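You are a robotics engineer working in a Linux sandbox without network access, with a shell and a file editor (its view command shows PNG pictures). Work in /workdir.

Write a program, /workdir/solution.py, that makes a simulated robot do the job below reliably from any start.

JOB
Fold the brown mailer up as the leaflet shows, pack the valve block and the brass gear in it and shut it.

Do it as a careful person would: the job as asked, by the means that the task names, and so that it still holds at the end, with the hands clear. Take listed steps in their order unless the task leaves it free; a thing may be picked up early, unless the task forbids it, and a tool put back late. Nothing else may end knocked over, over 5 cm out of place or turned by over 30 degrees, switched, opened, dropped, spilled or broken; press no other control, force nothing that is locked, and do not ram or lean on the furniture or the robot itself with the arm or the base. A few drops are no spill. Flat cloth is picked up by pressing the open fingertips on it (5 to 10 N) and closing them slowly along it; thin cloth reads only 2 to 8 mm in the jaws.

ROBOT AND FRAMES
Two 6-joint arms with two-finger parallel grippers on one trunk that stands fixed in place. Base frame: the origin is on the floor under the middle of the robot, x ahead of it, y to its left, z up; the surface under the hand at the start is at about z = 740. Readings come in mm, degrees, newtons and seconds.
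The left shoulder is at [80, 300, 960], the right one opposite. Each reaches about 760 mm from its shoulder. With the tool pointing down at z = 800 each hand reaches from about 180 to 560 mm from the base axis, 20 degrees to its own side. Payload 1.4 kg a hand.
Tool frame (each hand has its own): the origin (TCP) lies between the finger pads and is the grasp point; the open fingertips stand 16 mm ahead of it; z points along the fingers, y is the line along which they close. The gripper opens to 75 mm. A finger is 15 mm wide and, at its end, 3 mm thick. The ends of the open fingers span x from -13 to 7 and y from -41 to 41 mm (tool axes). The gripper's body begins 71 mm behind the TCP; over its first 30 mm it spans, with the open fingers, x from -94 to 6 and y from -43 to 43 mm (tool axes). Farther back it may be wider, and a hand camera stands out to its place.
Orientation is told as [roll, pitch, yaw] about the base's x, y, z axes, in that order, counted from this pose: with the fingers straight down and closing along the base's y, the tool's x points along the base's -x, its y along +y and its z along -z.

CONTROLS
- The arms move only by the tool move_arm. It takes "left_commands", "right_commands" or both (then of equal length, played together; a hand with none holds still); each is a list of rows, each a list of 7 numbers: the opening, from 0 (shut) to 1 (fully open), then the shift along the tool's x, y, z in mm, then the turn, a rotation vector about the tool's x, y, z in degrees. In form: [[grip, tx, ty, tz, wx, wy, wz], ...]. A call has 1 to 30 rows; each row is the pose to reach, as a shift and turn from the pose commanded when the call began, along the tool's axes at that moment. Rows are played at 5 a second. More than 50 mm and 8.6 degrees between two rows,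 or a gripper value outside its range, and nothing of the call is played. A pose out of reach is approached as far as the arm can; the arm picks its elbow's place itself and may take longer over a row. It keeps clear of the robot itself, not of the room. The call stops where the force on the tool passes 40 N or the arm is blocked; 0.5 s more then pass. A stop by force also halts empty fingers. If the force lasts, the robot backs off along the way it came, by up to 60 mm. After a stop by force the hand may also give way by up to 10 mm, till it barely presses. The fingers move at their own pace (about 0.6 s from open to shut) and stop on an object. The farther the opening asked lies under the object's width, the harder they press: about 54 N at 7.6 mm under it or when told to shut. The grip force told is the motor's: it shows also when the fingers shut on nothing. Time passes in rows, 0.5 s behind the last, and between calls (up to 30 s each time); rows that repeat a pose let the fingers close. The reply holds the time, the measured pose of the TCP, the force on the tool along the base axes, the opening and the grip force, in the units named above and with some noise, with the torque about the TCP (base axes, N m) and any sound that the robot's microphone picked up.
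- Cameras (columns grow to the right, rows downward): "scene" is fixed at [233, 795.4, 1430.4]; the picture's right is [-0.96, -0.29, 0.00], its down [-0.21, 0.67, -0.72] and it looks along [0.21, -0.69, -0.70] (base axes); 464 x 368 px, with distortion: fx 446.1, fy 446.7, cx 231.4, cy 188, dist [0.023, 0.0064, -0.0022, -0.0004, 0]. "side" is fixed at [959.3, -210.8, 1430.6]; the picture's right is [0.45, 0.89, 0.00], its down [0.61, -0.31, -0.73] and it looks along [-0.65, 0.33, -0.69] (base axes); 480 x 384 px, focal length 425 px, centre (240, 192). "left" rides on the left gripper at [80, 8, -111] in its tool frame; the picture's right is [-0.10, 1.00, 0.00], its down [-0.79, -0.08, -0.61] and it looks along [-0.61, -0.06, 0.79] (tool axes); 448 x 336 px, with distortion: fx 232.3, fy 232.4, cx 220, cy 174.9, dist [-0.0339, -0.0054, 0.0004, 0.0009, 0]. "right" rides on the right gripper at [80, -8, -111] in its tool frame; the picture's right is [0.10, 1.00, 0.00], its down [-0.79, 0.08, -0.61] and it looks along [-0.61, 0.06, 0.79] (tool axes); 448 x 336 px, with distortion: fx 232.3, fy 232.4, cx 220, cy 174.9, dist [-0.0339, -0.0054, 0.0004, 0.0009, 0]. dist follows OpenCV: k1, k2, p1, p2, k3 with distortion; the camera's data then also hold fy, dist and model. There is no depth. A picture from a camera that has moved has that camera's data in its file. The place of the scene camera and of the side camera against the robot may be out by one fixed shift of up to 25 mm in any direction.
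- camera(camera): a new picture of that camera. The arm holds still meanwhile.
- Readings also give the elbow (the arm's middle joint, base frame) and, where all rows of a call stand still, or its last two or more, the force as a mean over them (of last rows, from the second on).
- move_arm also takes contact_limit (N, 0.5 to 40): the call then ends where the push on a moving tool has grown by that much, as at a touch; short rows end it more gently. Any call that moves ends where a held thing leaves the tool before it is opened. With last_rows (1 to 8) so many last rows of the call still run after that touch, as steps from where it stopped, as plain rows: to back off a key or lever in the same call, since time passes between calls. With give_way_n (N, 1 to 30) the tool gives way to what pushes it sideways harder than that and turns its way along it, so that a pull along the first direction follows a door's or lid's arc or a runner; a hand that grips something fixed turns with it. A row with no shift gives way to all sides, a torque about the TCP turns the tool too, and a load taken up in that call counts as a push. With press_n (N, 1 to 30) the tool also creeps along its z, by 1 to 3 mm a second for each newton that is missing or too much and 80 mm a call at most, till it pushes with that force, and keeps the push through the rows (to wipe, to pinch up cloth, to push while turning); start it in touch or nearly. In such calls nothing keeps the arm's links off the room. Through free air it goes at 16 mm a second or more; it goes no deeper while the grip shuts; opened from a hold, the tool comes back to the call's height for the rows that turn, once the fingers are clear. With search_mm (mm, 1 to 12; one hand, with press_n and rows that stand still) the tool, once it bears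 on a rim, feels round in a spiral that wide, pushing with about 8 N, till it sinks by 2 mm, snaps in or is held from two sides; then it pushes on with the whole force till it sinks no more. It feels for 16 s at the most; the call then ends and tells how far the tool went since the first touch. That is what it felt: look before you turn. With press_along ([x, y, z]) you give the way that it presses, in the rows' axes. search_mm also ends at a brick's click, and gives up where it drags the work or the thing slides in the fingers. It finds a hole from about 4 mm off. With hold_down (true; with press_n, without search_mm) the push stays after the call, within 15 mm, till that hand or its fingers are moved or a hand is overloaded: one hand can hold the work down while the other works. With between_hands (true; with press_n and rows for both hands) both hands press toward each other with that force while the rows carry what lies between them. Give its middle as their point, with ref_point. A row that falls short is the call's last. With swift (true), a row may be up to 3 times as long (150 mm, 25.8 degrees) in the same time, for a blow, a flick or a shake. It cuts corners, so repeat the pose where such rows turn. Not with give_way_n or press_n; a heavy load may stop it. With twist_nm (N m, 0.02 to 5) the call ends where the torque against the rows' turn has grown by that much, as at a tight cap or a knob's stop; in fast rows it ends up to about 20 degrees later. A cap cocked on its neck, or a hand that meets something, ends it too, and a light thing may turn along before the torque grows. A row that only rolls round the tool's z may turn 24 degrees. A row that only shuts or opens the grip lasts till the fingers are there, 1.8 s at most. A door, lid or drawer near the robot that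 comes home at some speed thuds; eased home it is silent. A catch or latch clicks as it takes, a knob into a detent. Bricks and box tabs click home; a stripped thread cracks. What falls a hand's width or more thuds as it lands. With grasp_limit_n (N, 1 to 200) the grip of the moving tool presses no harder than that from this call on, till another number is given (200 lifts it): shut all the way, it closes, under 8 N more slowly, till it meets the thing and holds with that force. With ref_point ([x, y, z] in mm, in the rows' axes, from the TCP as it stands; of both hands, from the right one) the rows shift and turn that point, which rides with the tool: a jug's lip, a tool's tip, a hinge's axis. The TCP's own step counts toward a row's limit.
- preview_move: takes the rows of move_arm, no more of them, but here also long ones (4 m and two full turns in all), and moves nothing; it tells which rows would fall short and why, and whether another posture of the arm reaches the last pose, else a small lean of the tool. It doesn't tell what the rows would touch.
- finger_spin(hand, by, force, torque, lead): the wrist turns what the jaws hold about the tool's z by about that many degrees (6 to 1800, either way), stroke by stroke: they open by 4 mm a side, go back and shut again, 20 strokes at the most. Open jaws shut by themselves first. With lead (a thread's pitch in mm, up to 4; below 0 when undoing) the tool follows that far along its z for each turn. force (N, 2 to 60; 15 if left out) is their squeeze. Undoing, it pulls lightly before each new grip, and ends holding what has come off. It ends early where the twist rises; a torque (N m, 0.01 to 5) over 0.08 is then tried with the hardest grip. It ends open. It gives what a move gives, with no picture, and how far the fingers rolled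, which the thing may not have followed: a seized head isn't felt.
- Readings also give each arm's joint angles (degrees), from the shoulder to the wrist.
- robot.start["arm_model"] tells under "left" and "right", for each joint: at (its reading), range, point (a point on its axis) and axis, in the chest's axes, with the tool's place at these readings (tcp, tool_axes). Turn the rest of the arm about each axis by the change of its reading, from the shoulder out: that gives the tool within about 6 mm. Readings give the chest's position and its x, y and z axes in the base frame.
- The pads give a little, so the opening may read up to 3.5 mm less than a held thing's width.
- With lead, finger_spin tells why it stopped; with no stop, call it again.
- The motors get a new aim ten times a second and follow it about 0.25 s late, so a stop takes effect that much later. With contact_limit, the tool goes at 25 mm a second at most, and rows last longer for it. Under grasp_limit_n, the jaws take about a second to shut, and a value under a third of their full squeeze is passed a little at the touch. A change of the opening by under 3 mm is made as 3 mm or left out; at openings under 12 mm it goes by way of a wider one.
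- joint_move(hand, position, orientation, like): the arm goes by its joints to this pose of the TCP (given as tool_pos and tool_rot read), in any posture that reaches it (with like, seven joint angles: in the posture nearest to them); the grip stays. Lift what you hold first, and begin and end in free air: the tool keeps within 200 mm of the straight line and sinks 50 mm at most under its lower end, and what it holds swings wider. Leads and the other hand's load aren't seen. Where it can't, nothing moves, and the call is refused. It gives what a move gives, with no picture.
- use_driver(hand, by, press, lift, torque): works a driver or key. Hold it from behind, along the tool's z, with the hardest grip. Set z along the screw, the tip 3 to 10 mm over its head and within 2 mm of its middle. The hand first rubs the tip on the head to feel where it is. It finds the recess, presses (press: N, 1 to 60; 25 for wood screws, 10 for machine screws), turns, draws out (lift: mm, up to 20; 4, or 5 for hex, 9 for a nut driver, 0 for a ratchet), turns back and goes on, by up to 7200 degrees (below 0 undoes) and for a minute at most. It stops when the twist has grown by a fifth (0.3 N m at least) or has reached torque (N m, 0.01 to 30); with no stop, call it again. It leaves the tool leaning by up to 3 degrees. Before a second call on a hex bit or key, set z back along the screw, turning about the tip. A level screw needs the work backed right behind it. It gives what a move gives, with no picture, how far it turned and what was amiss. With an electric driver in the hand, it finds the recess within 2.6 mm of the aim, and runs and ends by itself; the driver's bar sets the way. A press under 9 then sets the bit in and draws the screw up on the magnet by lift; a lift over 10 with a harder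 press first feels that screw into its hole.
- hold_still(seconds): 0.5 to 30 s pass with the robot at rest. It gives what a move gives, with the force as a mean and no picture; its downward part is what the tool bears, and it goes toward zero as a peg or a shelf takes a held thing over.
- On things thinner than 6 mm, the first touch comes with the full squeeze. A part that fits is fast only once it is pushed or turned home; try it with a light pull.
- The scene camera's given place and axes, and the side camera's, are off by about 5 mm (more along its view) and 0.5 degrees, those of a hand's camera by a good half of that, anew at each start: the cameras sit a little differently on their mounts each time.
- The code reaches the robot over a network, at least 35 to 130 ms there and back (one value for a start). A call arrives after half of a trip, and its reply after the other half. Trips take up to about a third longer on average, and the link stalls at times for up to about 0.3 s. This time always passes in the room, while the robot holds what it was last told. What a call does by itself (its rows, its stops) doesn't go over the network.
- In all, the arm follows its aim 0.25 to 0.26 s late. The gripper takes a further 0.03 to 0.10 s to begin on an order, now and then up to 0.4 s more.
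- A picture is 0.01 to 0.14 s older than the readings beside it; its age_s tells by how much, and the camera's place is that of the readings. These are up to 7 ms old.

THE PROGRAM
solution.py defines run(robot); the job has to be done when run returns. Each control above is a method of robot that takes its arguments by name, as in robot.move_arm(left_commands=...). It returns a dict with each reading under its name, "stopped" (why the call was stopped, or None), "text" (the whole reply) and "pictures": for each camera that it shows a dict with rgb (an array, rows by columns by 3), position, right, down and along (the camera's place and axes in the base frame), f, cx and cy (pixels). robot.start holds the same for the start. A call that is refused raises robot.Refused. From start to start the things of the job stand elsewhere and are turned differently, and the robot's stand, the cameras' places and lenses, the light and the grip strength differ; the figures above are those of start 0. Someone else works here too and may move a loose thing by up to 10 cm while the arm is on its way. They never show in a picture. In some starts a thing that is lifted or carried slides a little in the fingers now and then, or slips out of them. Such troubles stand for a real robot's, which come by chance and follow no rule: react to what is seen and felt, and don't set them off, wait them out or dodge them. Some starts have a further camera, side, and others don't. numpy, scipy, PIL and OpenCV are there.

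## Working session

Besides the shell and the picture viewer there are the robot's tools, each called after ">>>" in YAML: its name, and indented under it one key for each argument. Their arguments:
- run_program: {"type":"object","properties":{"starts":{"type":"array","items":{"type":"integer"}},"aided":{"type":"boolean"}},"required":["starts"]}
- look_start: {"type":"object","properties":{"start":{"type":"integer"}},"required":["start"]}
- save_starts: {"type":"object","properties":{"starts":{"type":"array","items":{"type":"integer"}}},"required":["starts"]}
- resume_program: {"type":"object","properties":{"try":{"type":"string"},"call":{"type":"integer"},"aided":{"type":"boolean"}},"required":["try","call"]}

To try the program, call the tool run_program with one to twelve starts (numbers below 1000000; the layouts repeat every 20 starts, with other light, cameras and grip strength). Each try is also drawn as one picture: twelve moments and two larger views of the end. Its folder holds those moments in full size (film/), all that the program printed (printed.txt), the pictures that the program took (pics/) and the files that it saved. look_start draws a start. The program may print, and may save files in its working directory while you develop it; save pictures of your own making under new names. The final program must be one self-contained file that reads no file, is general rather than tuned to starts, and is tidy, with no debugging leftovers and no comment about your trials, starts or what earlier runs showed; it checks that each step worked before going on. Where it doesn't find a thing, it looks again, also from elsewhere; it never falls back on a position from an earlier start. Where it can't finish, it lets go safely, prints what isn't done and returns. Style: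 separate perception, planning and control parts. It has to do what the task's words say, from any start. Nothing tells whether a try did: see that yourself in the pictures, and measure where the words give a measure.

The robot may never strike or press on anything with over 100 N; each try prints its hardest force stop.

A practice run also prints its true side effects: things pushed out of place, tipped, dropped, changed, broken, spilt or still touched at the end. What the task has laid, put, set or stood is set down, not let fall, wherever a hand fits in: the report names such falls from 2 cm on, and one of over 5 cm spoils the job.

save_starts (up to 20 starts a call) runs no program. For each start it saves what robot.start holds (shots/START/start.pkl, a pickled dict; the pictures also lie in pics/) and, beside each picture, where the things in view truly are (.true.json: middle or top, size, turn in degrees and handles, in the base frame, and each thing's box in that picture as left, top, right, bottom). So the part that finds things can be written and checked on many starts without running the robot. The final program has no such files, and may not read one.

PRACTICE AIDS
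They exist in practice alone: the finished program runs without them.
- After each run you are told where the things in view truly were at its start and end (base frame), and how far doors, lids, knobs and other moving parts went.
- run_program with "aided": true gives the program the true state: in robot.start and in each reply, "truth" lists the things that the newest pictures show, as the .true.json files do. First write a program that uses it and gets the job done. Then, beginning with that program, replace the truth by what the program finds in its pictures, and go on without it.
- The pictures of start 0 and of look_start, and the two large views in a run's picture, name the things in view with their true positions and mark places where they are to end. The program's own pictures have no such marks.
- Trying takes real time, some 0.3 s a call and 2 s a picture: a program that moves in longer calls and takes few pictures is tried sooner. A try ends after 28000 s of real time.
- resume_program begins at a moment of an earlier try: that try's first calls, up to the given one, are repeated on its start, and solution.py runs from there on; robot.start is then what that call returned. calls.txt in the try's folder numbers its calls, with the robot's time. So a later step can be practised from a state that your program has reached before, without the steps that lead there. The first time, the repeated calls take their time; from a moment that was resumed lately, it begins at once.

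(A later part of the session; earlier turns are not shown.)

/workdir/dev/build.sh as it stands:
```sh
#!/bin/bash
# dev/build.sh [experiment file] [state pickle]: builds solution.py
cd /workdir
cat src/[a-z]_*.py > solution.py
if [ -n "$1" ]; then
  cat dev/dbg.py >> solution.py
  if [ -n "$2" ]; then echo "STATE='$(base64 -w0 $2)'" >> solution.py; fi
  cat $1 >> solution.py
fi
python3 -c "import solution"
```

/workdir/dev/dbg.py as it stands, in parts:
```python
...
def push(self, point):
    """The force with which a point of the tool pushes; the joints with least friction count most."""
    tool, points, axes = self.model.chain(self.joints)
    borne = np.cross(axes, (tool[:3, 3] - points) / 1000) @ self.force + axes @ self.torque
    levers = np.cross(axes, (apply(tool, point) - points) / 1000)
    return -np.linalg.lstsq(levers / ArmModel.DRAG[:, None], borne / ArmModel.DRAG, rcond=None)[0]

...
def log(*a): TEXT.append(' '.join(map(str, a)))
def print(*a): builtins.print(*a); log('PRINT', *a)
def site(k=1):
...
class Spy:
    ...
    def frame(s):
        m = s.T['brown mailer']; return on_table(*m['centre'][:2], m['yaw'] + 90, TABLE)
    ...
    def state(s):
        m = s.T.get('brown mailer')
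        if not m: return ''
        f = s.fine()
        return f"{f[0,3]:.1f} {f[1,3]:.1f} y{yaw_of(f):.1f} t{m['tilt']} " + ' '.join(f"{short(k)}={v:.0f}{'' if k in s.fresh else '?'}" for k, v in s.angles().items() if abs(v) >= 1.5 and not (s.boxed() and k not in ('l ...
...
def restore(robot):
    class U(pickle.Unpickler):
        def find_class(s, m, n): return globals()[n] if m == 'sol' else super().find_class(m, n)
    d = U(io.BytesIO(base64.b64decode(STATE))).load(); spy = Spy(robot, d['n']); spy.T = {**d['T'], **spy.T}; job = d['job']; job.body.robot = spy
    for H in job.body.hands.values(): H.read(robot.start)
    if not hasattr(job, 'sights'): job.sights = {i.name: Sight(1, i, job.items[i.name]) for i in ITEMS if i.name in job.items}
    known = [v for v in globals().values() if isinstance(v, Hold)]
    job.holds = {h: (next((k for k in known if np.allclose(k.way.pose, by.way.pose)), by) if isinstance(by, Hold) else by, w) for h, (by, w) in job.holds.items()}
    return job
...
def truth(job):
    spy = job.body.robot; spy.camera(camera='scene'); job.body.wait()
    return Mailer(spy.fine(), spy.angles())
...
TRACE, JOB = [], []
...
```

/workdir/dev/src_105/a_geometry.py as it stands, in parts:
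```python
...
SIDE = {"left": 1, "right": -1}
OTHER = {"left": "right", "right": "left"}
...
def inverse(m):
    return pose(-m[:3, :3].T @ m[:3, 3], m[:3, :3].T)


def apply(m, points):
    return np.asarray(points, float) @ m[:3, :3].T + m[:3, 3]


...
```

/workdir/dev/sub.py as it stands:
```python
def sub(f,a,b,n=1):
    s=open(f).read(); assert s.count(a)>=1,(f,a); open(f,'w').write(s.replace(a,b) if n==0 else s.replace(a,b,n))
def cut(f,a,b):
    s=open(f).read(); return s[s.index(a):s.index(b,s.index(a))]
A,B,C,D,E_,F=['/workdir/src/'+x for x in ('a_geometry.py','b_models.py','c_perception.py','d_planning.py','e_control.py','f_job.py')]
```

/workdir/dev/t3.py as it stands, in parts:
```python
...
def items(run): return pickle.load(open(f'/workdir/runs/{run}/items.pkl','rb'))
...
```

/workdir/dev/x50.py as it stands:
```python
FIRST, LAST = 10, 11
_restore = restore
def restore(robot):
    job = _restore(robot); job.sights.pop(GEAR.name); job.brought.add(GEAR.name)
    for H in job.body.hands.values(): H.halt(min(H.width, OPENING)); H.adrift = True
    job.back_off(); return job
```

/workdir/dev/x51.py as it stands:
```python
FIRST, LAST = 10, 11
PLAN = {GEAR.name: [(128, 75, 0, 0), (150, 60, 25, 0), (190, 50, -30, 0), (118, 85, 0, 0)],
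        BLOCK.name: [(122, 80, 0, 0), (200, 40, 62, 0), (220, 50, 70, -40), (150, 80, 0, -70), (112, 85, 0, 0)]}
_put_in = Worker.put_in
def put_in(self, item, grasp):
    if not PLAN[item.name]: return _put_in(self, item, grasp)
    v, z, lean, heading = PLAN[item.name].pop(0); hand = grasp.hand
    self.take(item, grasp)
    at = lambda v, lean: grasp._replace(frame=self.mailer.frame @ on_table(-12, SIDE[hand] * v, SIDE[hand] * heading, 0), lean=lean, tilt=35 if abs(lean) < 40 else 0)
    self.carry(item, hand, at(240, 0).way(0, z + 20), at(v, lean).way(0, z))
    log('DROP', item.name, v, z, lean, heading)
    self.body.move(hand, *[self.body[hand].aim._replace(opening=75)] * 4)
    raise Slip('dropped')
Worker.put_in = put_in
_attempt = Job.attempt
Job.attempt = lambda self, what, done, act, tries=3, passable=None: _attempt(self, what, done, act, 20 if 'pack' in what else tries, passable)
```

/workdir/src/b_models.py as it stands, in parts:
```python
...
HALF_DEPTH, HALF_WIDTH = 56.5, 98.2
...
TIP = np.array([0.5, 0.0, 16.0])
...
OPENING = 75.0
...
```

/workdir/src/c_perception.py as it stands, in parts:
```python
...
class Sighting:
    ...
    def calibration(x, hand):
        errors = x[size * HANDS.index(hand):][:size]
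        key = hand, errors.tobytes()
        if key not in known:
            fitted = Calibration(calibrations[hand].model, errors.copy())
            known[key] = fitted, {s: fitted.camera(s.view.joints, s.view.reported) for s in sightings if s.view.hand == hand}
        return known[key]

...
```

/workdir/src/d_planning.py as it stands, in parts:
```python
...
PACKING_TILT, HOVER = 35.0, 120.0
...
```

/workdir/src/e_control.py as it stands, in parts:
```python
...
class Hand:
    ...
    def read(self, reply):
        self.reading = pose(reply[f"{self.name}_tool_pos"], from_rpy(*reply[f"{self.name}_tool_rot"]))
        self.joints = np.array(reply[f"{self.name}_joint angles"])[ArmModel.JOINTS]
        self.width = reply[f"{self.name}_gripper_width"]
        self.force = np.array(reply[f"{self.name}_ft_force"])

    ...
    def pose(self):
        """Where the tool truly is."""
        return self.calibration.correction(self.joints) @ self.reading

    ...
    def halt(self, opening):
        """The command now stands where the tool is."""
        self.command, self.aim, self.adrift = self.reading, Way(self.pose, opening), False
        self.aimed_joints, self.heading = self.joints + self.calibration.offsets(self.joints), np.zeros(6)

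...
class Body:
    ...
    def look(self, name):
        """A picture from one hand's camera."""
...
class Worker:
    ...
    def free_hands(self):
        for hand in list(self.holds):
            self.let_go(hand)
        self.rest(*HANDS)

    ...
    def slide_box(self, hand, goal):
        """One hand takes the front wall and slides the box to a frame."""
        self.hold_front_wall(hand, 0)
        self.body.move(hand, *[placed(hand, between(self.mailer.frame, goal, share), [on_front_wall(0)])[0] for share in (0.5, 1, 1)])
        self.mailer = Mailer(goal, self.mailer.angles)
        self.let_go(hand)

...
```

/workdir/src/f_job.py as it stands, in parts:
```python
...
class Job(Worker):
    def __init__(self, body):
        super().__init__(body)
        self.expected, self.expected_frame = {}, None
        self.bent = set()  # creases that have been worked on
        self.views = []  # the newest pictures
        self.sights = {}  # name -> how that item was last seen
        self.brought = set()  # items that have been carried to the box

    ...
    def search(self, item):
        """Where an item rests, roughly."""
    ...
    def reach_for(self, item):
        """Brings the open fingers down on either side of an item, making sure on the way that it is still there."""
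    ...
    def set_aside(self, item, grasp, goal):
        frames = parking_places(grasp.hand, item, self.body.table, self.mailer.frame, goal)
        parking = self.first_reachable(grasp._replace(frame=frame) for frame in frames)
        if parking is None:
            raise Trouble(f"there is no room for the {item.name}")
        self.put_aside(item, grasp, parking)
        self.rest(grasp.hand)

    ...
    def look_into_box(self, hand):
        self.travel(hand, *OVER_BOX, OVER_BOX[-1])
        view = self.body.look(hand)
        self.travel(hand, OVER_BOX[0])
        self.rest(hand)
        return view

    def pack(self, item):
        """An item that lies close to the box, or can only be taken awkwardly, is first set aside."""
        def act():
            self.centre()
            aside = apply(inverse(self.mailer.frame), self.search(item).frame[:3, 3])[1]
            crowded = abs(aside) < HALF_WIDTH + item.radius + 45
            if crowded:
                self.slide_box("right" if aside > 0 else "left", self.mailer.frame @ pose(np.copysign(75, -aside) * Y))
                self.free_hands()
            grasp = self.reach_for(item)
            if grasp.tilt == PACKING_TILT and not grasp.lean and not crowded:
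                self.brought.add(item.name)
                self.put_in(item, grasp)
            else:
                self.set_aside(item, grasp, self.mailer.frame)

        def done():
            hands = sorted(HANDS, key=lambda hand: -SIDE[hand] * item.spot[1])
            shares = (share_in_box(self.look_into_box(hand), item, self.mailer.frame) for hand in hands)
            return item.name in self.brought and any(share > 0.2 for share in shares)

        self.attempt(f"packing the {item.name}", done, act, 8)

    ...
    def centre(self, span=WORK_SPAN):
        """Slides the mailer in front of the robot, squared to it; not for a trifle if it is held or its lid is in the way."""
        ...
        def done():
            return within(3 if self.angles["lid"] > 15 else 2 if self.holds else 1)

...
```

>>> resume_program:
  try: "105_start42"
  call: 372
  aided: true

```text
start 42: the program ran to its end; ended at 1339 s after 406 calls; force stops 0; side effects: none; picture: runs/107_start42/film.png
truly, at the start (base frame, mm): brown mailer middle [318.0, -28.0, 741.0], turned -102.0 degrees; valve block middle [434.0, 268.0, 748.0], turned 17.0 degrees; brown mailer inside top [322.0, -29.0, 743.0], turned -102.0 degrees; brass gear middle [431.0, -402.0, 748.0], turned 163.0 degrees; brown mailer right inner wall middle [278.0, -223.0, 741.0], turned to 0.0 degrees (shut 90.0, open 0.0); brown mailer right wall top middle [285.0, -189.0, 741.0], turned to 0.0 degrees (shut 90.0, open 0.0); brown mailer right outer wall middle [292.0, -155.0, 741.0], turned to -0.0 degrees (shut 90.0, open 0.0); brown mailer right back ear middle [379.0, -163.0, 741.0], turned to 0.0 degrees (shut 90.0, open 0.0); brown mailer right front ear middle [209.0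, -128.0, 741.0], turned to -0.0 degrees (shut 90.0, open 0.0); brown mailer right lid wing middle [467.0, -171.0, 741.0], turned to 0.0 degrees (shut 90.0, open 0.0); brown mailer back wall middle [404.0, -46.0, 741.0], turned to -0.0 degrees (shut 90.0, open 0.0); brown mailer lid middle [489.0, -63.0, 741.0], turned to -0.0 degrees (shut 90.0, open 0.0); brown mailer front wall middle [232.0, -10.0, 741.0], turned to 0.0 degrees (shut 90.0, open 0.0); brown mailer left inner wall middle [358.0, 167.0, 741.0], turned to 0.0 degrees (shut 90.0, open 0.0); brown mailer tuck flap middle [570.0, -79.0, 741.0], turned to -0.0 degrees (shut 90.0, open 0.0); brown mailer left wall top middle [351.0, 134.0, 741.0], turned to 0.0 degrees (shut 90.0, open 0.0)
truly, at the end (base frame, mm): brown mailer middle [386.0, 77.0, 741.0], turned -88.0 degrees; valve block middle [427.0, 395.0, 748.0], turned 0.0 degrees; brown mailer inside top [390.0, 77.0, 743.0], turned -88.0 degrees; brass gear middle [423.0, -394.0, 748.0], turned 120.0 degrees; brown mailer left lid wing middle [441.0, 189.0, 860.0], turned to 0.0 degrees (shut 90.0, open 0.0); brown mailer left wall top middle [383.0, 172.0, 805.0], turned to 89.9 degrees (shut 90.0, open 0.0); brown mailer left front ear middle [352.0, 171.0, 771.0], turned to 89.5 degrees (shut 90.0, open 0.0); brown mailer left outer wall middle [383.0, 176.0, 773.0], turned to 89.6 degrees (shut 90.0, open 0.0); brown mailer left inner wall middle [383.0, 169.0, 774.0], turned to 89.4 degrees (shut 90.0, open 0.0); brown mailer left back ear middle [415.0, 173.0, 772.0], turned to 89.5 degrees (shut 90.0, open 0.0); brown mailer tuck flap middle [445.0, 79.0, 942.0], turned to -0.7 degrees (shut 90.0, open 0.0); brown mailer lid middle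 [444.0, 79.0, 859.0], turned to 0.2 degrees (shut 90.0, open 0.0); brown mailer front wall middle [330.0, 76.0, 773.0], turned to 90.4 degrees (shut 90.0, open 0.0); brown mailer back wall middle [443.0, 79.0, 773.0], turned to 89.3 degrees (shut 90.0, open 0.0); brown mailer right lid wing middle [447.0, -31.0, 860.0], turned to 0.0 degrees (shut 90.0, open 0.0); brown mailer right wall top middle [389.0, -18.0, 804.0], turned to 91.2 degrees (shut 90.0, open 0.0)
truly, parts that move: brown mailer right inner wall turns from 90 (shut) to 0 (open) degrees: 0 at the start, 0 to 106.6 on the way, 88.1 at the end; brown mailer right wall top turns from 90 (shut) to 0 (open) degrees: 0 at the start, 0 to 92.6 on the way, 91.2 at the end; brown mailer right outer wall turns from 90 (shut) to 0 (open) degrees: -0 at the start, -0 to 90.4 on the way, 89.6 at the end; brown mailer right back ear turns from 90 (shut) to 0 (open) degrees: 0 at the start, -0.8 to 165.8 on the way, 89.5 at the end; brown mailer right front ear turns from 90 (shut) to 0 (open) degrees: -0 at the start, -69.2 to 172 on the way, 89.5 at the end; brown mailer right lid wing turns from 90 (shut) to 0 (open) degrees: 0 at the start, 0 to 0 on the way, 0 at the end; brown mailer back wall turns from 90 (shut) to 0 (open) degrees: -0 at the start, -0 to 91 on the way, 89.3 at the end; brown mailer lid turns from 90 (shut) to 0 (open) degrees: -0 at the start, -0 to 8.5 on the way, 0.2 at the end
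 by 13.0 mm and 2.0 degrees)
packing the brass gear: right hand out of reach, approached as far as the arm can: row 11 (row 11: joint 4 at its end (1 is at the shoulder); short by 16.0 mm and 2.0 degrees)
packing the brass gear: right hand out of reach, approached as far as the arm can: row 11 (row 11: joint 4 at its end (1 is at the shoulder); short by 15.0 mm and 2.0 degrees)
packing the brass gear: right hand out of reach, approached as far as the arm can: row 11 (row 11: joint 4 at its end (1 is at the shoulder); short by 15.0 mm and 2.0 degrees)
packing the brass gear: right hand out of reach, approached as far as the arm can: row 11 (row 11: joint 4 at its end (1 is at the shoulder); short by 16.0 mm and 2.0 degrees)
packing the brass gear: right hand out of reach, approached as far as the arm can: row 11 (row 11: joint 4 at its end (1 is at the shoulder); short by 16.0 mm and 2.0 degrees)
packing the brass gear: right hand out of reach, approached as far as the arm can: row 11 (row 11: joint 4 at its end (1 is at the shoulder); short by 17.0 mm and 2.0 degrees)
packing the brass gear: right hand out of reach, approached as far as the arm can: row 11 (row 11: joint 4 at its end (1 is at the shoulder); short by 13.0 mm and 2.0 degrees)
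packing the brass gear: right hand out of reach, approached as far as the arm can: row 11 (row 11: joint 4 at its end (1 is at the shoulder); short by 15.0 mm and 2.0 degrees)
packing the brass gear: right hand out of reach, approached as far as the arm can: row 11 (row 11: joint 4 at its end (1 is at the shoulder); short by 18.0 mm and 2.0 degrees)
packing the brass gear: right hand out of reach, approached as far as the arm can: row 11 (row 11: joint 4 at its end (1 is at the shoulder); short by 18.0 mm and 2.0 degrees)
packing the brass gear: right hand out of reach, approached as far as the arm can: row 11 (row 11: joint 4 at its end (1 is at the shoulder); short by 13.0 mm and 2.0 degrees)
packing the brass gear: right hand out of reach, approached as far as the arm can: row 11 (row 11: joint 4 at its end (1 is at the shoulder); short by 16.0 mm and 2.0 degrees)
packing the brass gear: right hand out of reach, approached as far as the arm can: row 11 (row 11: joint 4 at its end (1 is at the shoulder); short by 15.0 mm and 2.0 degrees)
STOPPED 10 right hand out of reach, approached as far as the arm can: row 11 (row 11: joint 4 at its end (1 is at the shoulder); short by 14.0 mm and 2.0 degrees)
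386.2 77.4 y1.7 t0
```

```bash
cd /workdir && cut -c1-150 runs/107_start42/log.txt | head -48; grep -n "look_into_box" runs/107_start42/trace.txt | head -12 | cut -c1-150; grep -n "look_into_box" -A5 solution.py | head -8
```

```text
=== 10 gear call 379 t=788
#381 SIGHT approach:1921 brass gear views=1 fit=0.88 16.5 [ 434.2 -401.9    6.4] ([431.0, -402.0, 748.0], 163.0)
#383 SIGHT reach_for:1943 brass gear views=1 fit=0.91 16.5 [ 430.9 -401.4   10.9] ([431.0, -402.0, 748.0], 163.0)
#385 SIGHT reach_for:1943 brass gear views=1 fit=0.92 16.5 [ 429.2 -401.1   18.2] ([431.0, -402.0, 748.0], 163.0)
  ~387 take:1674 F=3,4 w=0,46 bgz=766
  ~388 put_in:2362 F=4,3 w=0,46 bgx=376 bgy=-122 bgz=820
DROP brass gear 128 75 0 0
  ~389 put_in:2364 F=4,1 w=0,75 bgz=748
PRINT packing the brass gear: dropped
#403 t=821 SEE0 390.4 5.8 y2.0 t0  | err [ 0.1  0.5 -0.1] lfe:81/90 lbe:82/90 lr:76/90 li:113/89 rfe:103/90 rbe:101/90 rr:74/91 ri:120/88 a=0.56 1s 
#408 PEEK right valve block 0.00 [ 50.4 387.7   8. ] brass gear 0.00 [ -21.  -128.1    8. ]
#413 PEEK left valve block 0.00 [ 50.4 387.7   8. ] brass gear 0.00 [ -21.  -128.1    8. ]
#413 SIGHT search:1901 brass gear views=4 fit=0.74 48.0 [ 371.3 -135.4  172.2] ([374.0, -123.0, 748.0], 151.0)
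  ~416 slide_box:1540 F=4,3 w=3,0 x=386 y=77
#421 SIGHT approach:1921 brass gear views=1 fit=0.83 16.5 [ 377.6 -123.    21.4] ([374.0, -123.0, 748.0], 151.0)
#423 SIGHT approach:1921 brass gear views=1 fit=0.85 16.5 [ 378.4 -122.6   10.3] ([374.0, -123.0, 748.0], 151.0)
#425 SIGHT reach_for:1943 brass gear views=1 fit=0.88 16.5 [ 376.  -122.1    8.8] ([374.0, -123.0, 748.0], 151.0)
#427 SIGHT reach_for:1943 brass gear views=1 fit=0.87 16.5 [ 374.8 -124.2   -5.3] ([374.0, -123.0, 748.0], 151.0)
  ~429 take:1674 F=3,5 w=0,47 bgx=372 bgy=-125 bgz=768
  ~430 put_aside:1691 F=3,2 w=0,47 bgx=422 bgy=-394
  ~431 set_down:1684 F=3,12 w=0,47 bgz=748
#443 t=884 SEE1 386.2 77.4 y1.7 t0  | err [-0.1  0.3 -0.1] lfe:83/90 lbe:82/90 lr:79/90 li:108/89 rfe:103/90 rbe:103/90 rr:70/91 ri:126/88 a=0.54 1s 
  #444 EXTRA _logged_peek:2315>look_into_box:1973 {'right hand out of reach, approached as far as the arm can': 'row 11 (row 11: joint 4 at its end (1
PRINT packing the brass gear: right hand out of reach, approached as far as the arm can: row 11 (row 11: joint 4 at its end (1 is at the shoulder); sh
  #447 EXTRA back_off:1518>edge_away:1503 {'right hand out of reach, approached as far as the arm can': 'row 3 (row 3: joint 4 at its end (1 is at the
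  #448 EXTRA back_off:1518>edge_away:1503 {'right hand out of reach, approached as far as the arm can': 'row 3 (row 3: joint 4 at its end (1 is at the
#461 t=908 SEE2 386.2 77.4 y1.7 t0  | err [ 0.7  0.5 -0. ] lfe:83/90 lbe:84/90 lr:79/90 li:108/89 rfe:102/90 rbe:102/90 rr:68/91 ri:129/88 a=0.52 1s 
  #462 EXTRA _logged_peek:2315>look_into_box:1973 {'right hand out of reach, approached as far as the arm can': 'row 11 (row 11: joint 4 at its end (1
PRINT packing the brass gear: right hand out of reach, approached as far as the arm can: row 11 (row 11: joint 4 at its end (1 is at the shoulder); sh
  #465 EXTRA back_off:1518>edge_away:1503 {'right hand out of reach, approached as far as the arm can': 'row 3 (row 3: joint 4 at its end (1 is at the
  #466 EXTRA back_off:1518>edge_away:1503 {'right hand out of reach, approached as far as the arm can': 'row 3 (row 3: joint 4 at its end (1 is at the
#479 t=933 SEE3 386.2 77.4 y1.7 t0  | err [ 0.3  0.5 -0.1] lfe:82/90 lbe:84/90 lr:78/90 li:109/89 rfe:103/90 rbe:100/90 rr:69/91 ri:127/88 a=0.53 1s 
  #480 EXTRA _logged_peek:2315>look_into_box:1973 {'right hand out of reach, approached as far as the arm can': 'row 11 (row 11: joint 4 at its end (1
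PRINT packing the brass gear: right hand out of reach, approached as far as the arm can: row 11 (row 11: joint 4 at its end (1 is at the shoulder); sh
  #483 EXTRA back_off:1518>edge_away:1503 {'right hand out of reach, approached as far as the arm can': 'row 3 (row 3: joint 4 at its end (1 is at the
  #484 EXTRA back_off:1518>edge_away:1503 {'right hand out of reach, approached as far as the arm can': 'row 3 (row 3: joint 4 at its end (1 is at the
#497 t=957 SEE4 386.2 77.4 y1.7 t0  | err [-0.1 -0.1 -0.1] lfe:82/90 lbe:83/90 lr:77/90 li:111/89 rfe:103/90 rbe:99/90 rr:69/91 ri:128/88 a=0.55 1s 
  #498 EXTRA _logged_peek:2315>look_into_box:1973 {'right hand out of reach, approached as far as the arm can': 'row 11 (row 11: joint 4 at its end (1
PRINT packing the brass gear: right hand out of reach, approached as far as the arm can: row 11 (row 11: joint 4 at its end (1 is at the shoulder); sh
  #501 EXTRA back_off:1518>edge_away:1503 {'right hand out of reach, approached as far as the arm can': 'row 3 (row 3: joint 4 at its end (1 is at the
  #502 EXTRA back_off:1518>edge_away:1503 {'right hand out of reach, approached as far as the arm can': 'row 3 (row 3: joint 4 at its end (1 is at the
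#515 t=981 SEE5 386.2 77.4 y1.7 t0  | err [ 0.3  0.4 -0.1] lfe:83/90 lbe:84/90 lr:75/90 li:113/89 rfe:101/90 rbe:99/90 rr:69/91 ri:126/88 a=0.53 1s 
  #516 EXTRA _logged_peek:2315>look_into_box:1973 {'right hand out of reach, approached as far as the arm can': 'row 11 (row 11: joint 4 at its end (1
PRINT packing the brass gear: right hand out of reach, approached as far as the arm can: row 11 (row 11: joint 4 at its end (1 is at the shoulder); sh
  #519 EXTRA back_off:1518>edge_away:1503 {'right hand out of reach, approached as far as the arm can': 'row 3 (row 3: joint 4 at its end (1 is at the
  #520 EXTRA back_off:1518>edge_away:1503 {'right hand out of reach, approached as far as the arm can': 'row 3 (row 3: joint 4 at its end (1 is at the
#533 t=1006 SEE6 386.2 77.4 y1.7 t0  | err [-0.3  0.3 -0.2] lfe:83/90 lbe:84/90 lr:74/90 li:113/89 rfe:100/90 rbe:100/90 rr:70/91 ri:126/88 a=0.56 1s 
  #534 EXTRA _logged_peek:2315>look_into_box:1973 {'right hand out of reach, approached as far as the arm can': 'row 11 (row 11: joint 4 at its end (1
19:404 look_into_box:1973 r at=-14,-24,89 err=-1.8,-1.0,1.0 ff=0,0,0 P=5,4,1 F=7 w=75
20:406 look_into_box:1975 r at=-40,-149,134 err=-0.6,0.2,1.1 ff=0,0,0 P=-3,-1,-2 F=4 w=75
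22:409 look_into_box:1973 l at=-14,24,89 err=2.2,-1.9,0.5 ff=0,0,0 P=3,-3,-0 F=5 w=75
23:411 look_into_box:1975 l at=-40,149,134 err=-0.9,1.2,-1.4 ff=0,0,0 P=-3,1,1 F=3 w=75
45:444 look_into_box:1973 r at=-14,-24,89 err=-0.3,-8.2,2.5 ff=0,0,0 P=3,4,1 F=6 w=75
56:462 look_into_box:1973 r at=-14,-24,89 err=-1.9,-10.6,5.5 ff=0,0,0 P=4,5,1 F=7 w=75
67:480 look_into_box:1973 r at=-14,-24,89 err=-0.0,-10.8,4.0 ff=0,0,0 P=5,5,0 F=8 w=75
78:498 look_into_box:1973 r at=-14,-24,89 err=-1.5,-7.4,0.2 ff=0,0,0 P=5,4,1 F=7 w=75
89:516 look_into_box:1973 r at=-14,-24,89 err=-4.8,-12.8,1.9 ff=0,0,0 P=1,-0,0 F=1 w=75
100:534 look_into_box:1973 r at=-14,-24,89 err=-0.4,-12.0,4.3 ff=0,0,0 P=5,4,0 F=7 w=75
111:552 look_into_box:1973 r at=-14,-24,89 err=-1.6,-11.0,3.4 ff=0,0,0 P=4,6,0 F=8 w=75
122:570 look_into_box:1973 r at=-14,-24,89 err=-3.3,-7.8,4.1 ff=0,0,0 P=3,5,0 F=6 w=75
1972:    def look_into_box(self, hand):
1973-        self.travel(hand, *OVER_BOX, OVER_BOX[-1])
1974-        view = self.body.look(hand)
1975-        self.travel(hand, OVER_BOX[0])
1976-        self.rest(hand)
1977-        return view
--
1997:            shares = (share_in_box(self.look_into_box(hand), item, self.mailer.frame) for hand in hands)
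```

```bash
cd /workdir && cat > dev/e1.py <<'E'
exec(open('dev/sub.py').read())
sub(F,'''            else:
                self.set_aside(item, grasp, self.mailer.frame)
''','''            else:
                self.brought.discard(item.name)
                self.set_aside(item, grasp, self.mailer.frame)
''')
sub(F,'''    def look_into_box(self, hand):
''','''    def look_into_box(self, hand):
        self.centre()
''')
G='dev/dbg.py'
sub(G,'''def print(*a): builtins.print(*a);''','''def print(*a): builtins.print(' '.join(map(str, a))[:700 if 'Trace' in str(a) or 'Error' in str(a) else 90]);''')
E
python3 dev/e1.py; dev/build.sh dev/x51.py runs/105_start42/s10.pkl
```

```text
(no output)
```

>>> resume_program:
  try: "105_start42"
  call: 372
  aided: true

```text
start 42: the program ran to its end; ended at 1802 s after 813 calls; force stops 0; side effects: pk gear was dropped, not set down; brass gear was let fall 6 cm into its place; picture: runs/108_start42/film.png
truly, at the start (base frame, mm): brown mailer middle [318.0, -28.0, 741.0], turned -102.0 degrees; valve block middle [434.0, 268.0, 748.0], turned 17.0 degrees; brown mailer inside top [322.0, -29.0, 743.0], turned -102.0 degrees; brass gear middle [431.0, -402.0, 748.0], turned 163.0 degrees; brown mailer right inner wall middle [278.0, -223.0, 741.0], turned to 0.0 degrees (shut 90.0, open 0.0); brown mailer right wall top middle [285.0, -189.0, 741.0], turned to 0.0 degrees (shut 90.0, open 0.0); brown mailer right outer wall middle [292.0, -155.0, 741.0], turned to -0.0 degrees (shut 90.0, open 0.0); brown mailer right back ear middle [379.0, -163.0, 741.0], turned to 0.0 degrees (shut 90.0, open 0.0); brown mailer right front ear middle [209.0, -128.0, 741.0], turned to -0.0 degrees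 (shut 90.0, open 0.0); brown mailer right lid wing middle [467.0, -171.0, 741.0], turned to 0.0 degrees (shut 90.0, open 0.0); brown mailer back wall middle [404.0, -46.0, 741.0], turned to -0.0 degrees (shut 90.0, open 0.0); brown mailer lid middle [489.0, -63.0, 741.0], turned to -0.0 degrees (shut 90.0, open 0.0); brown mailer front wall middle [232.0, -10.0, 741.0], turned to 0.0 degrees (shut 90.0, open 0.0); brown mailer left inner wall middle [358.0, 167.0, 741.0], turned to 0.0 degrees (shut 90.0, open 0.0); brown mailer tuck flap middle [570.0, -79.0, 741.0], turned to -0.0 degrees (shut 90.0, open 0.0); brown mailer left wall top middle [351.0, 134.0, 741.0], turned to 0.0 degrees (shut 90.0, open 0.0)
truly, at the end (base frame, mm): brown mailer middle [387.0, 0.0, 741.0], turned -88.0 degrees; valve block middle [427.0, 395.0, 748.0], turned 0.0 degrees; brown mailer inside top [391.0, 0.0, 743.0], turned -88.0 degrees; brass gear middle [364.0, -109.0, 764.0], turned 3.0 degrees; brown mailer left lid wing middle [443.0, 111.0, 860.0], turned to 0.0 degrees (shut 90.0, open 0.0); brown mailer right lid wing middle [449.0, -109.0, 860.0], turned to 0.0 degrees (shut 90.0, open 0.0); brown mailer left wall top middle [385.0, 95.0, 805.0], turned to 89.9 degrees (shut 90.0, open 0.0); brown mailer right wall top middle [390.0, -96.0, 804.0], turned to 91.2 degrees (shut 90.0, open 0.0); brown mailer right front ear middle [358.0, -96.0, 772.0], turned to 89.5 degrees (shut 90.0, open 0.0); brown mailer left outer wall middle [384.0, 98.0, 773.0], turned to 89.6 degrees (shut 90.0, open 0.0); brown mailer right outer wall middle [390.0, -99.0, 773.0], turned to 89.6 degrees (shut 90.0, open 0.0); brown mailer left inner wall middle [385.0, 91.0, 774.0], turned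 to 89.4 degrees (shut 90.0, open 0.0); brown mailer right inner wall middle [390.0, -92.0, 773.0], turned to 88.2 degrees (shut 90.0, open 0.0); brown mailer right back ear middle [421.0, -95.0, 772.0], turned to 89.5 degrees (shut 90.0, open 0.0); brown mailer tuck flap middle [448.0, 1.0, 942.0], turned to -0.7 degrees (shut 90.0, open 0.0); brown mailer lid middle [446.0, 1.0, 859.0], turned to -0.9 degrees (shut 90.0, open 0.0)
truly, parts that move: brown mailer right inner wall turns from 90 (shut) to 0 (open) degrees: 0 at the start, 0 to 88.2 on the way, 88.2 at the end; brown mailer right wall top turns from 90 (shut) to 0 (open) degrees: 0 at the start, 0 to 91.2 on the way, 91.2 at the end; brown mailer right outer wall turns from 90 (shut) to 0 (open) degrees: -0 at the start, -0 to 89.6 on the way, 89.6 at the end; brown mailer right back ear turns from 90 (shut) to 0 (open) degrees: 0 at the start, 0 to 89.5 on the way, 89.5 at the end; brown mailer right front ear turns from 90 (shut) to 0 (open) degrees: -0 at the start, -0 to 89.5 on the way, 89.5 at the end; brown mailer right lid wing turns from 90 (shut) to 0 (open) degrees: 0 at the start, 0 to 0 on the way, 0 at the end; brown mailer back wall turns from 90 (shut) to 0 (open) degrees: -0 at the start, -0 to 89.5 on the way, 89.5 at the end; brown mailer lid turns from 90 (shut) to 0 (open) degrees: -0 at the start, -0.9 to 0.2 on the way, -0.9 at the end
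packing the brass gear: dropped
packing the brass gear: stopped in row 11 (right hand): the held thing left the tool; the 
packing the brass gear: dropped
packing the brass gear: dropped
packing the brass gear: the brass gear was not found
packing the brass gear: the brass gear was not found
packing the brass gear: the brass gear was not found
packing the brass gear: the brass gear was not found
packing the brass gear: the brass gear was not found
packing the brass gear: the brass gear was not found
packing the brass gear: the brass gear was not found
packing the brass gear: the brass gear was not found
packing the brass gear: the brass gear was not found
packing the brass gear: the brass gear was not found
packing the brass gear: the brass gear was not found
packing the brass gear: the brass gear was not found
packing the brass gear: the brass gear was not found
packing the brass gear: the brass gear was not found
packing the brass gear: the brass gear was not found
STOPPED 10 packing the brass gear
387.2 -0.4 y1.7 t0
```

```bash
cd /workdir && cat > dev/e1.py <<'E'
exec(open('dev/sub.py').read())
sub(F,cut(F,'    def pack(self','        def done():'),'''    def crowded_side(self, item):
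        """The side of the box that an item rests close to, if any; one that is not seen may stand against the wall where it was lost."""
        try:
            aside = apply(inverse(self.mailer.frame), self.search(item).frame[:3, 3])[1]
        except Trouble:
            return self.brought.get(item.name)
        return None if abs(aside) > HALF_WIDTH + item.radius + 45 else "left" if aside > 0 else "right"

    def pack(self, item):
        """An item that rests close to the box, or can only be taken awkwardly, is first set aside."""
        def act():
            self.centre()
            crowded = self.crowded_side(item)
            if crowded:
                self.slide_box(OTHER[crowded], self.mailer.frame @ pose(-75 * SIDE[crowded] * Y))
                self.free_hands()
            grasp = self.reach_for(item)
            if grasp.tilt == PACKING_TILT and not grasp.lean and not crowded:
                self.brought[item.name] = grasp.hand
                self.put_in(item, grasp)
            else:
                self.set_aside(item, grasp, self.mailer.frame)
                self.brought.pop(item.name, None)

''')
sub(F,'''self.brought = set()  # items that have been carried to the box''','''self.brought = {}  # name -> the hand that last carried that item toward the box''')
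sub('dev/dbg.py','''    known = [v for v''','''    if isinstance(job.brought, set): job.brought = dict.fromkeys(job.brought, 'right')
    known = [v for v''')
sub('dev/x51.py','[(128, 75, 0, 0), (150, 60, 25, 0), (190, 50, -30, 0), (118, 85, 0, 0)]','[(118, 85, 0, 0), (110, 85, 0, 0)]')
E
python3 dev/e1.py; dev/build.sh dev/x51.py runs/105_start42/s10.pkl; grep "DROP\|PRINT\|bgz=7[46]" runs/108_start42/log.txt | head -24 | cut -c1-90
```

```text
  ~387 take:1674 F=3,4 w=0,46 bgz=767
DROP brass gear 128 75 0 0
  ~389 put_in:2366 F=4,3 w=0,75 bgx=364 bgz=748
PRINT packing the brass gear: dropped
  ~429 take:1674 F=3,5 w=0,47 bgz=767
  ~431 set_down:1684 F=2,14 w=0,47 bgz=748
  ~473 take:1674 F=2,4 w=0,47 bgx=422 bgz=767
  ~474 put_in:2364 F=3,2 w=0,0 bgx=371 bgy=-252 bgz=748
PRINT packing the brass gear: stopped in row 11 (right hand): the held thing left the tool
  ~507 take:1674 F=2,3 w=0,46 bgz=769
DROP brass gear 190 50 -30 0
  ~509 put_in:2366 F=3,1 w=0,75 bgy=-189 bgz=748
PRINT packing the brass gear: dropped
  ~541 take:1674 F=3,4 w=0,47 bgx=364 bgz=769
DROP brass gear 118 85 0 0
  ~543 put_in:2366 F=2,4 w=0,75 bgy=-109 bgz=764
PRINT packing the brass gear: dropped
PRINT packing the brass gear: the brass gear was not found
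PRINT packing the brass gear: the brass gear was not found
PRINT packing the brass gear: the brass gear was not found
PRINT packing the brass gear: the brass gear was not found
PRINT packing the brass gear: the brass gear was not found
PRINT packing the brass gear: the brass gear was not found
PRINT packing the brass gear: the brass gear was not found
```

>>> resume_program:
  try: "105_start42"
  call: 372
  aided: true

```text
start 42: the program ran to its end; ended at 1651 s after 581 calls; force stops 0; side effects: none; picture: runs/109_start42/film.png
truly, at the start (base frame, mm): brown mailer middle [318.0, -28.0, 741.0], turned -102.0 degrees; valve block middle [434.0, 268.0, 748.0], turned 17.0 degrees; brown mailer inside top [322.0, -29.0, 743.0], turned -102.0 degrees; brass gear middle [431.0, -402.0, 748.0], turned 163.0 degrees; brown mailer right inner wall middle [278.0, -223.0, 741.0], turned to 0.0 degrees (shut 90.0, open 0.0); brown mailer right wall top middle [285.0, -189.0, 741.0], turned to 0.0 degrees (shut 90.0, open 0.0); brown mailer right outer wall middle [292.0, -155.0, 741.0], turned to -0.0 degrees (shut 90.0, open 0.0); brown mailer right back ear middle [379.0, -163.0, 741.0], turned to 0.0 degrees (shut 90.0, open 0.0); brown mailer right front ear middle [209.0, -128.0, 741.0], turned to -0.0 degrees (shut 90.0, open 0.0); brown mailer right lid wing middle [467.0, -171.0, 741.0], turned to 0.0 degrees (shut 90.0, open 0.0); brown mailer back wall middle [404.0, -46.0, 741.0], turned to -0.0 degrees (shut 90.0, open 0.0); brown mailer lid middle [489.0, -63.0, 741.0], turned to -0.0 degrees (shut 90.0, open 0.0); brown mailer front wall middle [232.0, -10.0, 741.0], turned to 0.0 degrees (shut 90.0, open 0.0); brown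 mailer left inner wall middle [358.0, 167.0, 741.0], turned to 0.0 degrees (shut 90.0, open 0.0); brown mailer tuck flap middle [570.0, -79.0, 741.0], turned to -0.0 degrees (shut 90.0, open 0.0); brown mailer left wall top middle [351.0, 134.0, 741.0], turned to 0.0 degrees (shut 90.0, open 0.0)
truly, at the end (base frame, mm): brown mailer middle [379.0, -4.0, 741.0], turned -90.0 degrees; valve block middle [376.0, 27.0, 751.0], turned -1.0 degrees; brown mailer inside top [383.0, -4.0, 743.0], turned -90.0 degrees; brass gear middle [374.0, -35.0, 751.0], turned 160.0 degrees; brown mailer right lid wing middle [435.0, -115.0, 860.0], turned to 0.0 degrees (shut 90.0, open 0.0); brown mailer left lid wing middle [437.0, 106.0, 860.0], turned to 0.0 degrees (shut 90.0, open 0.0); brown mailer right wall top middle [378.0, -99.0, 804.0], turned to 90.8 degrees (shut 90.0, open 0.0); brown mailer left wall top middle [379.0, 91.0, 805.0], turned to 89.7 degrees (shut 90.0, open 0.0); brown mailer right front ear middle [346.0, -99.0, 772.0], turned to 89.5 degrees (shut 90.0, open 0.0); brown mailer right outer wall middle [378.0, -103.0, 773.0], turned to 89.6 degrees (shut 90.0, open 0.0); brown mailer right inner wall middle [378.0, -95.0, 773.0], turned to 88.5 degrees (shut 90.0, open 0.0); brown mailer left outer wall middle [379.0, 94.0, 773.0], turned to 89.6 degrees (shut 90.0, open 0.0); brown mailer left inner wall middle [379.0, 87.0, 774.0], turned to 89.7 degrees (shut 90.0, open 0.0); brown mailer tuck flap middle [438.0, -5.0, 942.0], turned to -0.7 degrees (shut 90.0, open 0.0); brown mailer lid middle [436.0, -5.0, 859.0], turned to -0.5 degrees (shut 90.0, open 0.0); brown mailer front wall middle [322.0, -4.0, 773.0], turned to 90.1 degrees (shut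 90.0, open 0.0)
truly, parts that move: brown mailer right inner wall turns from 90 (shut) to 0 (open) degrees: 0 at the start, 0 to 88.5 on the way, 88.5 at the end; brown mailer right wall top turns from 90 (shut) to 0 (open) degrees: 0 at the start, 0 to 91.2 on the way, 90.8 at the end; brown mailer right outer wall turns from 90 (shut) to 0 (open) degrees: -0 at the start, -0 to 89.6 on the way, 89.6 at the end; brown mailer right back ear turns from 90 (shut) to 0 (open) degrees: 0 at the start, 0 to 89.5 on the way, 89.5 at the end; brown mailer right front ear turns from 90 (shut) to 0 (open) degrees: -0 at the start, -0 to 89.5 on the way, 89.5 at the end; brown mailer right lid wing turns from 90 (shut) to 0 (open) degrees: 0 at the start, 0 to 0 on the way, 0 at the end; brown mailer back wall turns from 90 (shut) to 0 (open) degrees: -0 at the start, -0 to 89.7 on the way, 89.7 at the end; brown mailer lid turns from 90 (shut) to 0 (open) degrees: -0 at the start, -0.5 to 0.2 on the way, -0.5 at the end
packing the brass gear: dropped
packing the brass gear: dropped
packing the valve block: dropped
packing the valve block: stopped in row 11 (left hand): the held thing left the tool; the 
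packing the valve block: dropped
packing the valve block: left hand out of reach, approached as far as the arm can: row 23 
packing the valve block: dropped
packing the valve block: dropped
378.6 -4.2 y-0.3 t0
```

```bash
cd /workdir && grep -A1 "DROP" runs/109_start42/log.txt | grep -v "^--" | cut -c1-90; grep "PEEK\|slide_box" runs/109_start42/log.txt | cut -c1-110
```

```text
DROP brass gear 118 85 0 0
PRINT packing the brass gear: dropped
DROP brass gear 110 85 0 0
  ~423 put_in:2374 F=4,3 w=0,75 y=27 yaw=-3 bgx=372 bgy=-129 bgz=748
DROP valve block 122 80 0 0
  ~553 put_in:2374 F=3,3 w=75,0 vbx=371 vbz=748
DROP valve block 200 40 62 0
PRINT packing the valve block: dropped
DROP valve block 150 80 0 -70
  ~778 put_in:2374 F=5,4 w=75,0 vbx=367 vbz=748
DROP valve block 112 85 0 0
  ~855 put_in:2374 F=4,4 w=75,0 vbx=358 vby=177 vbz=748
#408 PEEK right valve block 0.00 [ 50.4 387.7   8. ] brass gear 0.00 [ -20.6 -118.1   91. ]
#413 PEEK left valve block 0.00 [ 50.4 387.7   8. ] brass gear 0.00 [ -20.6 -118.1   91. ]
  ~440 slide_box:1540 F=6,1 w=3,0 x=380 y=-1 yaw=0
#457 PEEK right valve block 0.00 [ 49.1 395.8   8. ] brass gear 0.01 [  -7.9 -128.     8. ]
#462 PEEK left valve block 0.00 [ 49.1 395.8   8. ] brass gear 0.00 [  -7.9 -128.     8. ]
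  ~465 slide_box:1540 F=4,1 w=3,0 x=377 y=72
  ~495 slide_box:1540 F=6,4 w=3,0 x=382 y=-0
#543 PEEK right valve block 0.00 [ 46.9 395.    8. ] brass gear 0.85 [ -4.7 -33.8  11. ]
#572 PEEK left valve block 0.00 [-10.1 124.2   8. ] brass gear 0.93 [ -4.7 -33.8  11. ]
#577 PEEK right valve block 0.00 [-10.1 124.2   8. ] brass gear 0.84 [ -4.7 -33.8  11. ]
  ~580 slide_box:1540 F=1,4 w=0,3 y=-72 bgy=-106
  ~610 slide_box:1540 F=4,1 w=3,0 x=379 y=-4 bgx=374 bgy=-37
#627 PEEK left valve block 0.00 [ 13.  260.7   8. ] brass gear 0.91 [ -5.2 -33.4  11. ]
#632 PEEK right valve block 0.00 [ 13.  260.7   8. ] brass gear 0.90 [ -5.2 -33.4  11. ]
#661 PEEK left valve block 0.00 [ -9.7 208.5  58. ] brass gear 0.93 [ -5.2 -33.4  11. ]
#666 PEEK right valve block 0.00 [ -9.7 208.5  58. ] brass gear 0.86 [ -5.2 -33.4  11. ]
  ~697 slide_box:1540 F=5,3 w=3,0 x=379 y=-5 bgy=-37
#741 PEEK left valve block 0.00 [-52.1 194.8   8. ] brass gear 0.92 [ -5.3 -32.   11. ]
#746 PEEK right valve block 0.00 [-52.1 194.8   8. ] brass gear 0.85 [ -5.3 -32.   11. ]
#797 PEEK left valve block 0.00 [-13. 153.   8.] brass gear 0.92 [ -5.3 -32.   11. ]
#802 PEEK right valve block 0.00 [-13. 153.   8.] brass gear 0.84 [ -5.3 -32.   11. ]
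  ~805 slide_box:1540 F=2,4 w=0,3 x=377 y=-75 bgy=-108
  ~833 slide_box:1540 F=5,4 w=3,0 x=378 y=-3 bgy=-35
#874 PEEK left valve block 0.00 [-22.9 180.3   8. ] brass gear 0.91 [ -5.  -31.5  11. ]
#879 PEEK right valve block 0.00 [-22.9 180.3   8. ] brass gear 0.84 [ -5.  -31.5  11. ]
  ~882 slide_box:1540 F=3,6 w=0,3 y=-66 bgy=-98
#951 PEEK left valve block 0.99 [-2.8 31.2 11. ] brass gear 0.91 [ -4.4 -30.8  11. ]
```

```bash
cd /workdir
awk '{printf "%s:%s ", $1, ($4=="camera"?"C":substr($2,1,length($2)-2))}' runs/103_start52/calls.txt | cut -c2300-4000; echo; ls runs/103_start52/film; cat runs/103_start52/printed.txt; sed -n '/^369/,/^378/p' runs/105_start52/trace.txt | cut -c1-230;  grep -A9 "^370" runs/105_start52/trace.txt | cut -c1-230
```

```text
674 328:677 329:681 330:683 331:685 332:686 333:689 334:691 335:692 336:694 337:696 338:698 339:700 340:C 341:C 342:704 343:C 344:C 345:707 346:720 347:722 348:C 349:C 350:726 351:C 352:C 353:729 354:745 355:747 356:750 357:754 358:758 359:761 360:762 361:764 362:766 363:C 364:770 365:C 366:773 367:779 368:783 369:787 370:790 371:791 372:793 373:795 374:C 375:799 376:C 377:802 378:808 379:812 380:816 381:819 382:820 383:823 384:824 385:C 386:828 387:C 388:831 389:837 390:842 391:845 392:848 393:849 394:852 395:854 396:C 397:857 398:C 399:861 400:866 401:871 402:875 403:878 404:879 405:881 406:883 407:C 408:887 409:C 410:890 411:896 412:901 413:904 414:907 415:908 416:911 417:912 418:C 419:916 420:C 421:919 422:924 423:925 424:927 425:928 426:931 

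00_0s.png
01_41s.png
02_78s.png
03_104s.png
04_154s.png
05_221s.png
06_308s.png
07_434s.png
08_600s.png
09_704s.png
10_832s.png
11_931s.png
setting the valve block aside: stopped in row 10 (left hand): the held thing left the tool; the commanded pose is now the measured one
setting the valve block aside: the valve block has been moved
locking the left side: there is no room for the hand
Stopped at: locking the right side. Not done: right side, gear, valve block, left wing, right wing, lid.
370 hold_side:1611 l at=-30,94,74 err=-5.3,2.5,-1.5 ff=0,0,0 P=-1,-0,-4 F=2 w=24
371 hold_side:1612 l at=-30,94,68 err=-6.9,3.8,-8.3 ff=0,0,-14 P=0,0,-14 F=17 w=9 >> y=7
372 lift_edge:1503 r at=0,-234,20 err=-3.5,-2.1,-0.7 ff=0,0,0 P=0,0,-2 F=2 w=75 | l at=-30,94,68 err=-6.9,3.8,-8.3 ff=0,0,-14 P=0,1,-13 F=16 w=9 >> 
373 lift_edge:1504 r at=-0,-228,2 err=-3.3,4.4,-0.0 ff=0,5,0 P=0,2,-2 F=2 w=75 | l at=-30,94,68 err=-6.9,2.0,-8.2 ff=-0,-4,-14 P=3,-2,-15 F=16 w=9 >> 
374 lift_edge:1505 r at=-0,-185,98 err=0.6,11.0,0.0 ff=0,5,-3 P=1,3,1 F=3 w=75 | l at=-30,94,68 err=-7.3,2.0,-8.1 ff=-0,-4,-14 P=1,-4,-14 F=16 w=9 >> x=384 ro=39 rr=13 ri=12
375 lift_edge:1506 r at=-0,-230,50 err=-1.8,0.5,-1.6 ff=0,0,0 P=-3,-1,2 F=4 w=75 | l at=-30,94,68 err=-6.7,4.1,-8.5 ff=0,0,-14 P=1,1,-13 F=18 w=9 >> ro=15 rr=1 ri=1
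376 lift_edge:1507 r at=-0,-258,90 err=3.8,1.4,0.0 ff=0,0,0 P=-0,1,2 F=3 w=75 | l at=-30,94,68 err=-6.6,4.0,-8.5 ff=0,0,-14 P=1,-0,-16 F=19 w=9 >> 
377 rest:1415 r at=-66,-303,184 err=2.7,2.3,-0.4 ff=0,0,0 P=0,-0,1 F=2 w=45 >> 
378 look_from:1742 r at=8,-223,199 err=-0.7,-0.4,-1.6 ff=0,0,0 P=-1,1,-1 F=2 w=15 >> 
380 look_from:1742 r at=-52,-264,189 err=-1.1,-0.6,0.5 ff=0,0,0 P=-3,-1,-1 F=3 w=0 >> 
```

View /workdir/runs/103_start52/film.png

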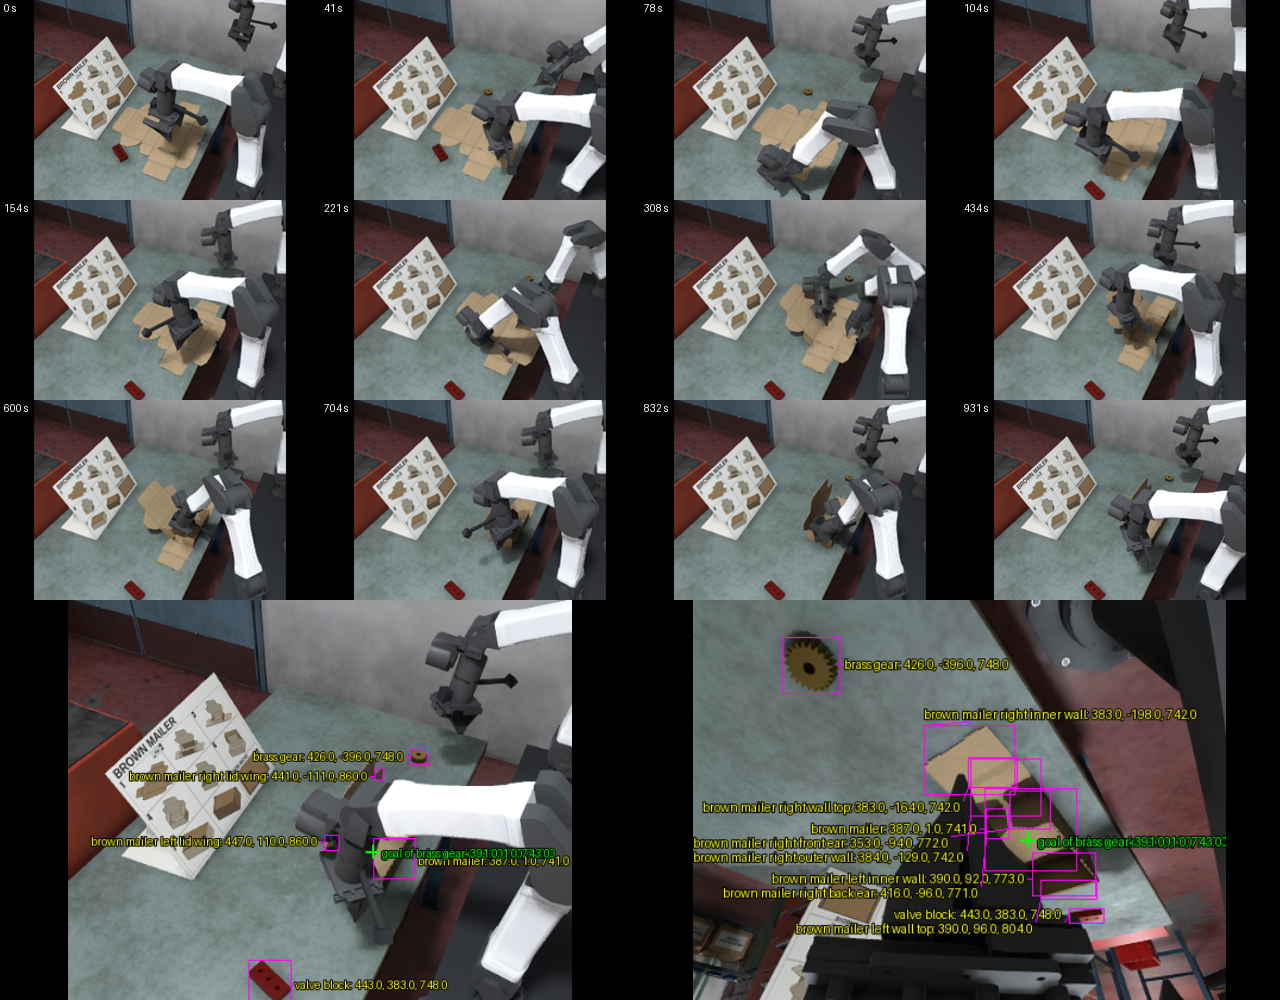

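```bash
cd /workdir && cat > dev/x52.py <<'E'
def main(robot):
    job = restore(robot); JOB[:] = [job]; body = job.body
    for H in body.hands.values(): H.halt(min(H.width, OPENING))
    job.mailer = truth(job); I = inverse(job.mailer.frame)
    for h, p in (('left', TIP), ('right', TIP - 37.5 * Y)):
        H = body[h]; log(h, 'tip', apply(I @ H.pose, p), 'P', H.push(p), 'F', H.force, 'w', H.width, 'q', H.joints, 'cal', H.calibration.errors)
        log('axes', (I @ H.pose)[:3, :3].T.round(2).tolist())
    log(body.robot.state()); log({k: (v['centre'], v.get('pivot')) for k, v in body.robot.T.items() if 'wall' in k})
    body.look('right'); body.look('left')
E
dev/build.sh dev/x52.py runs/105_start52/s9.pkl
```

```text
(no output)
```

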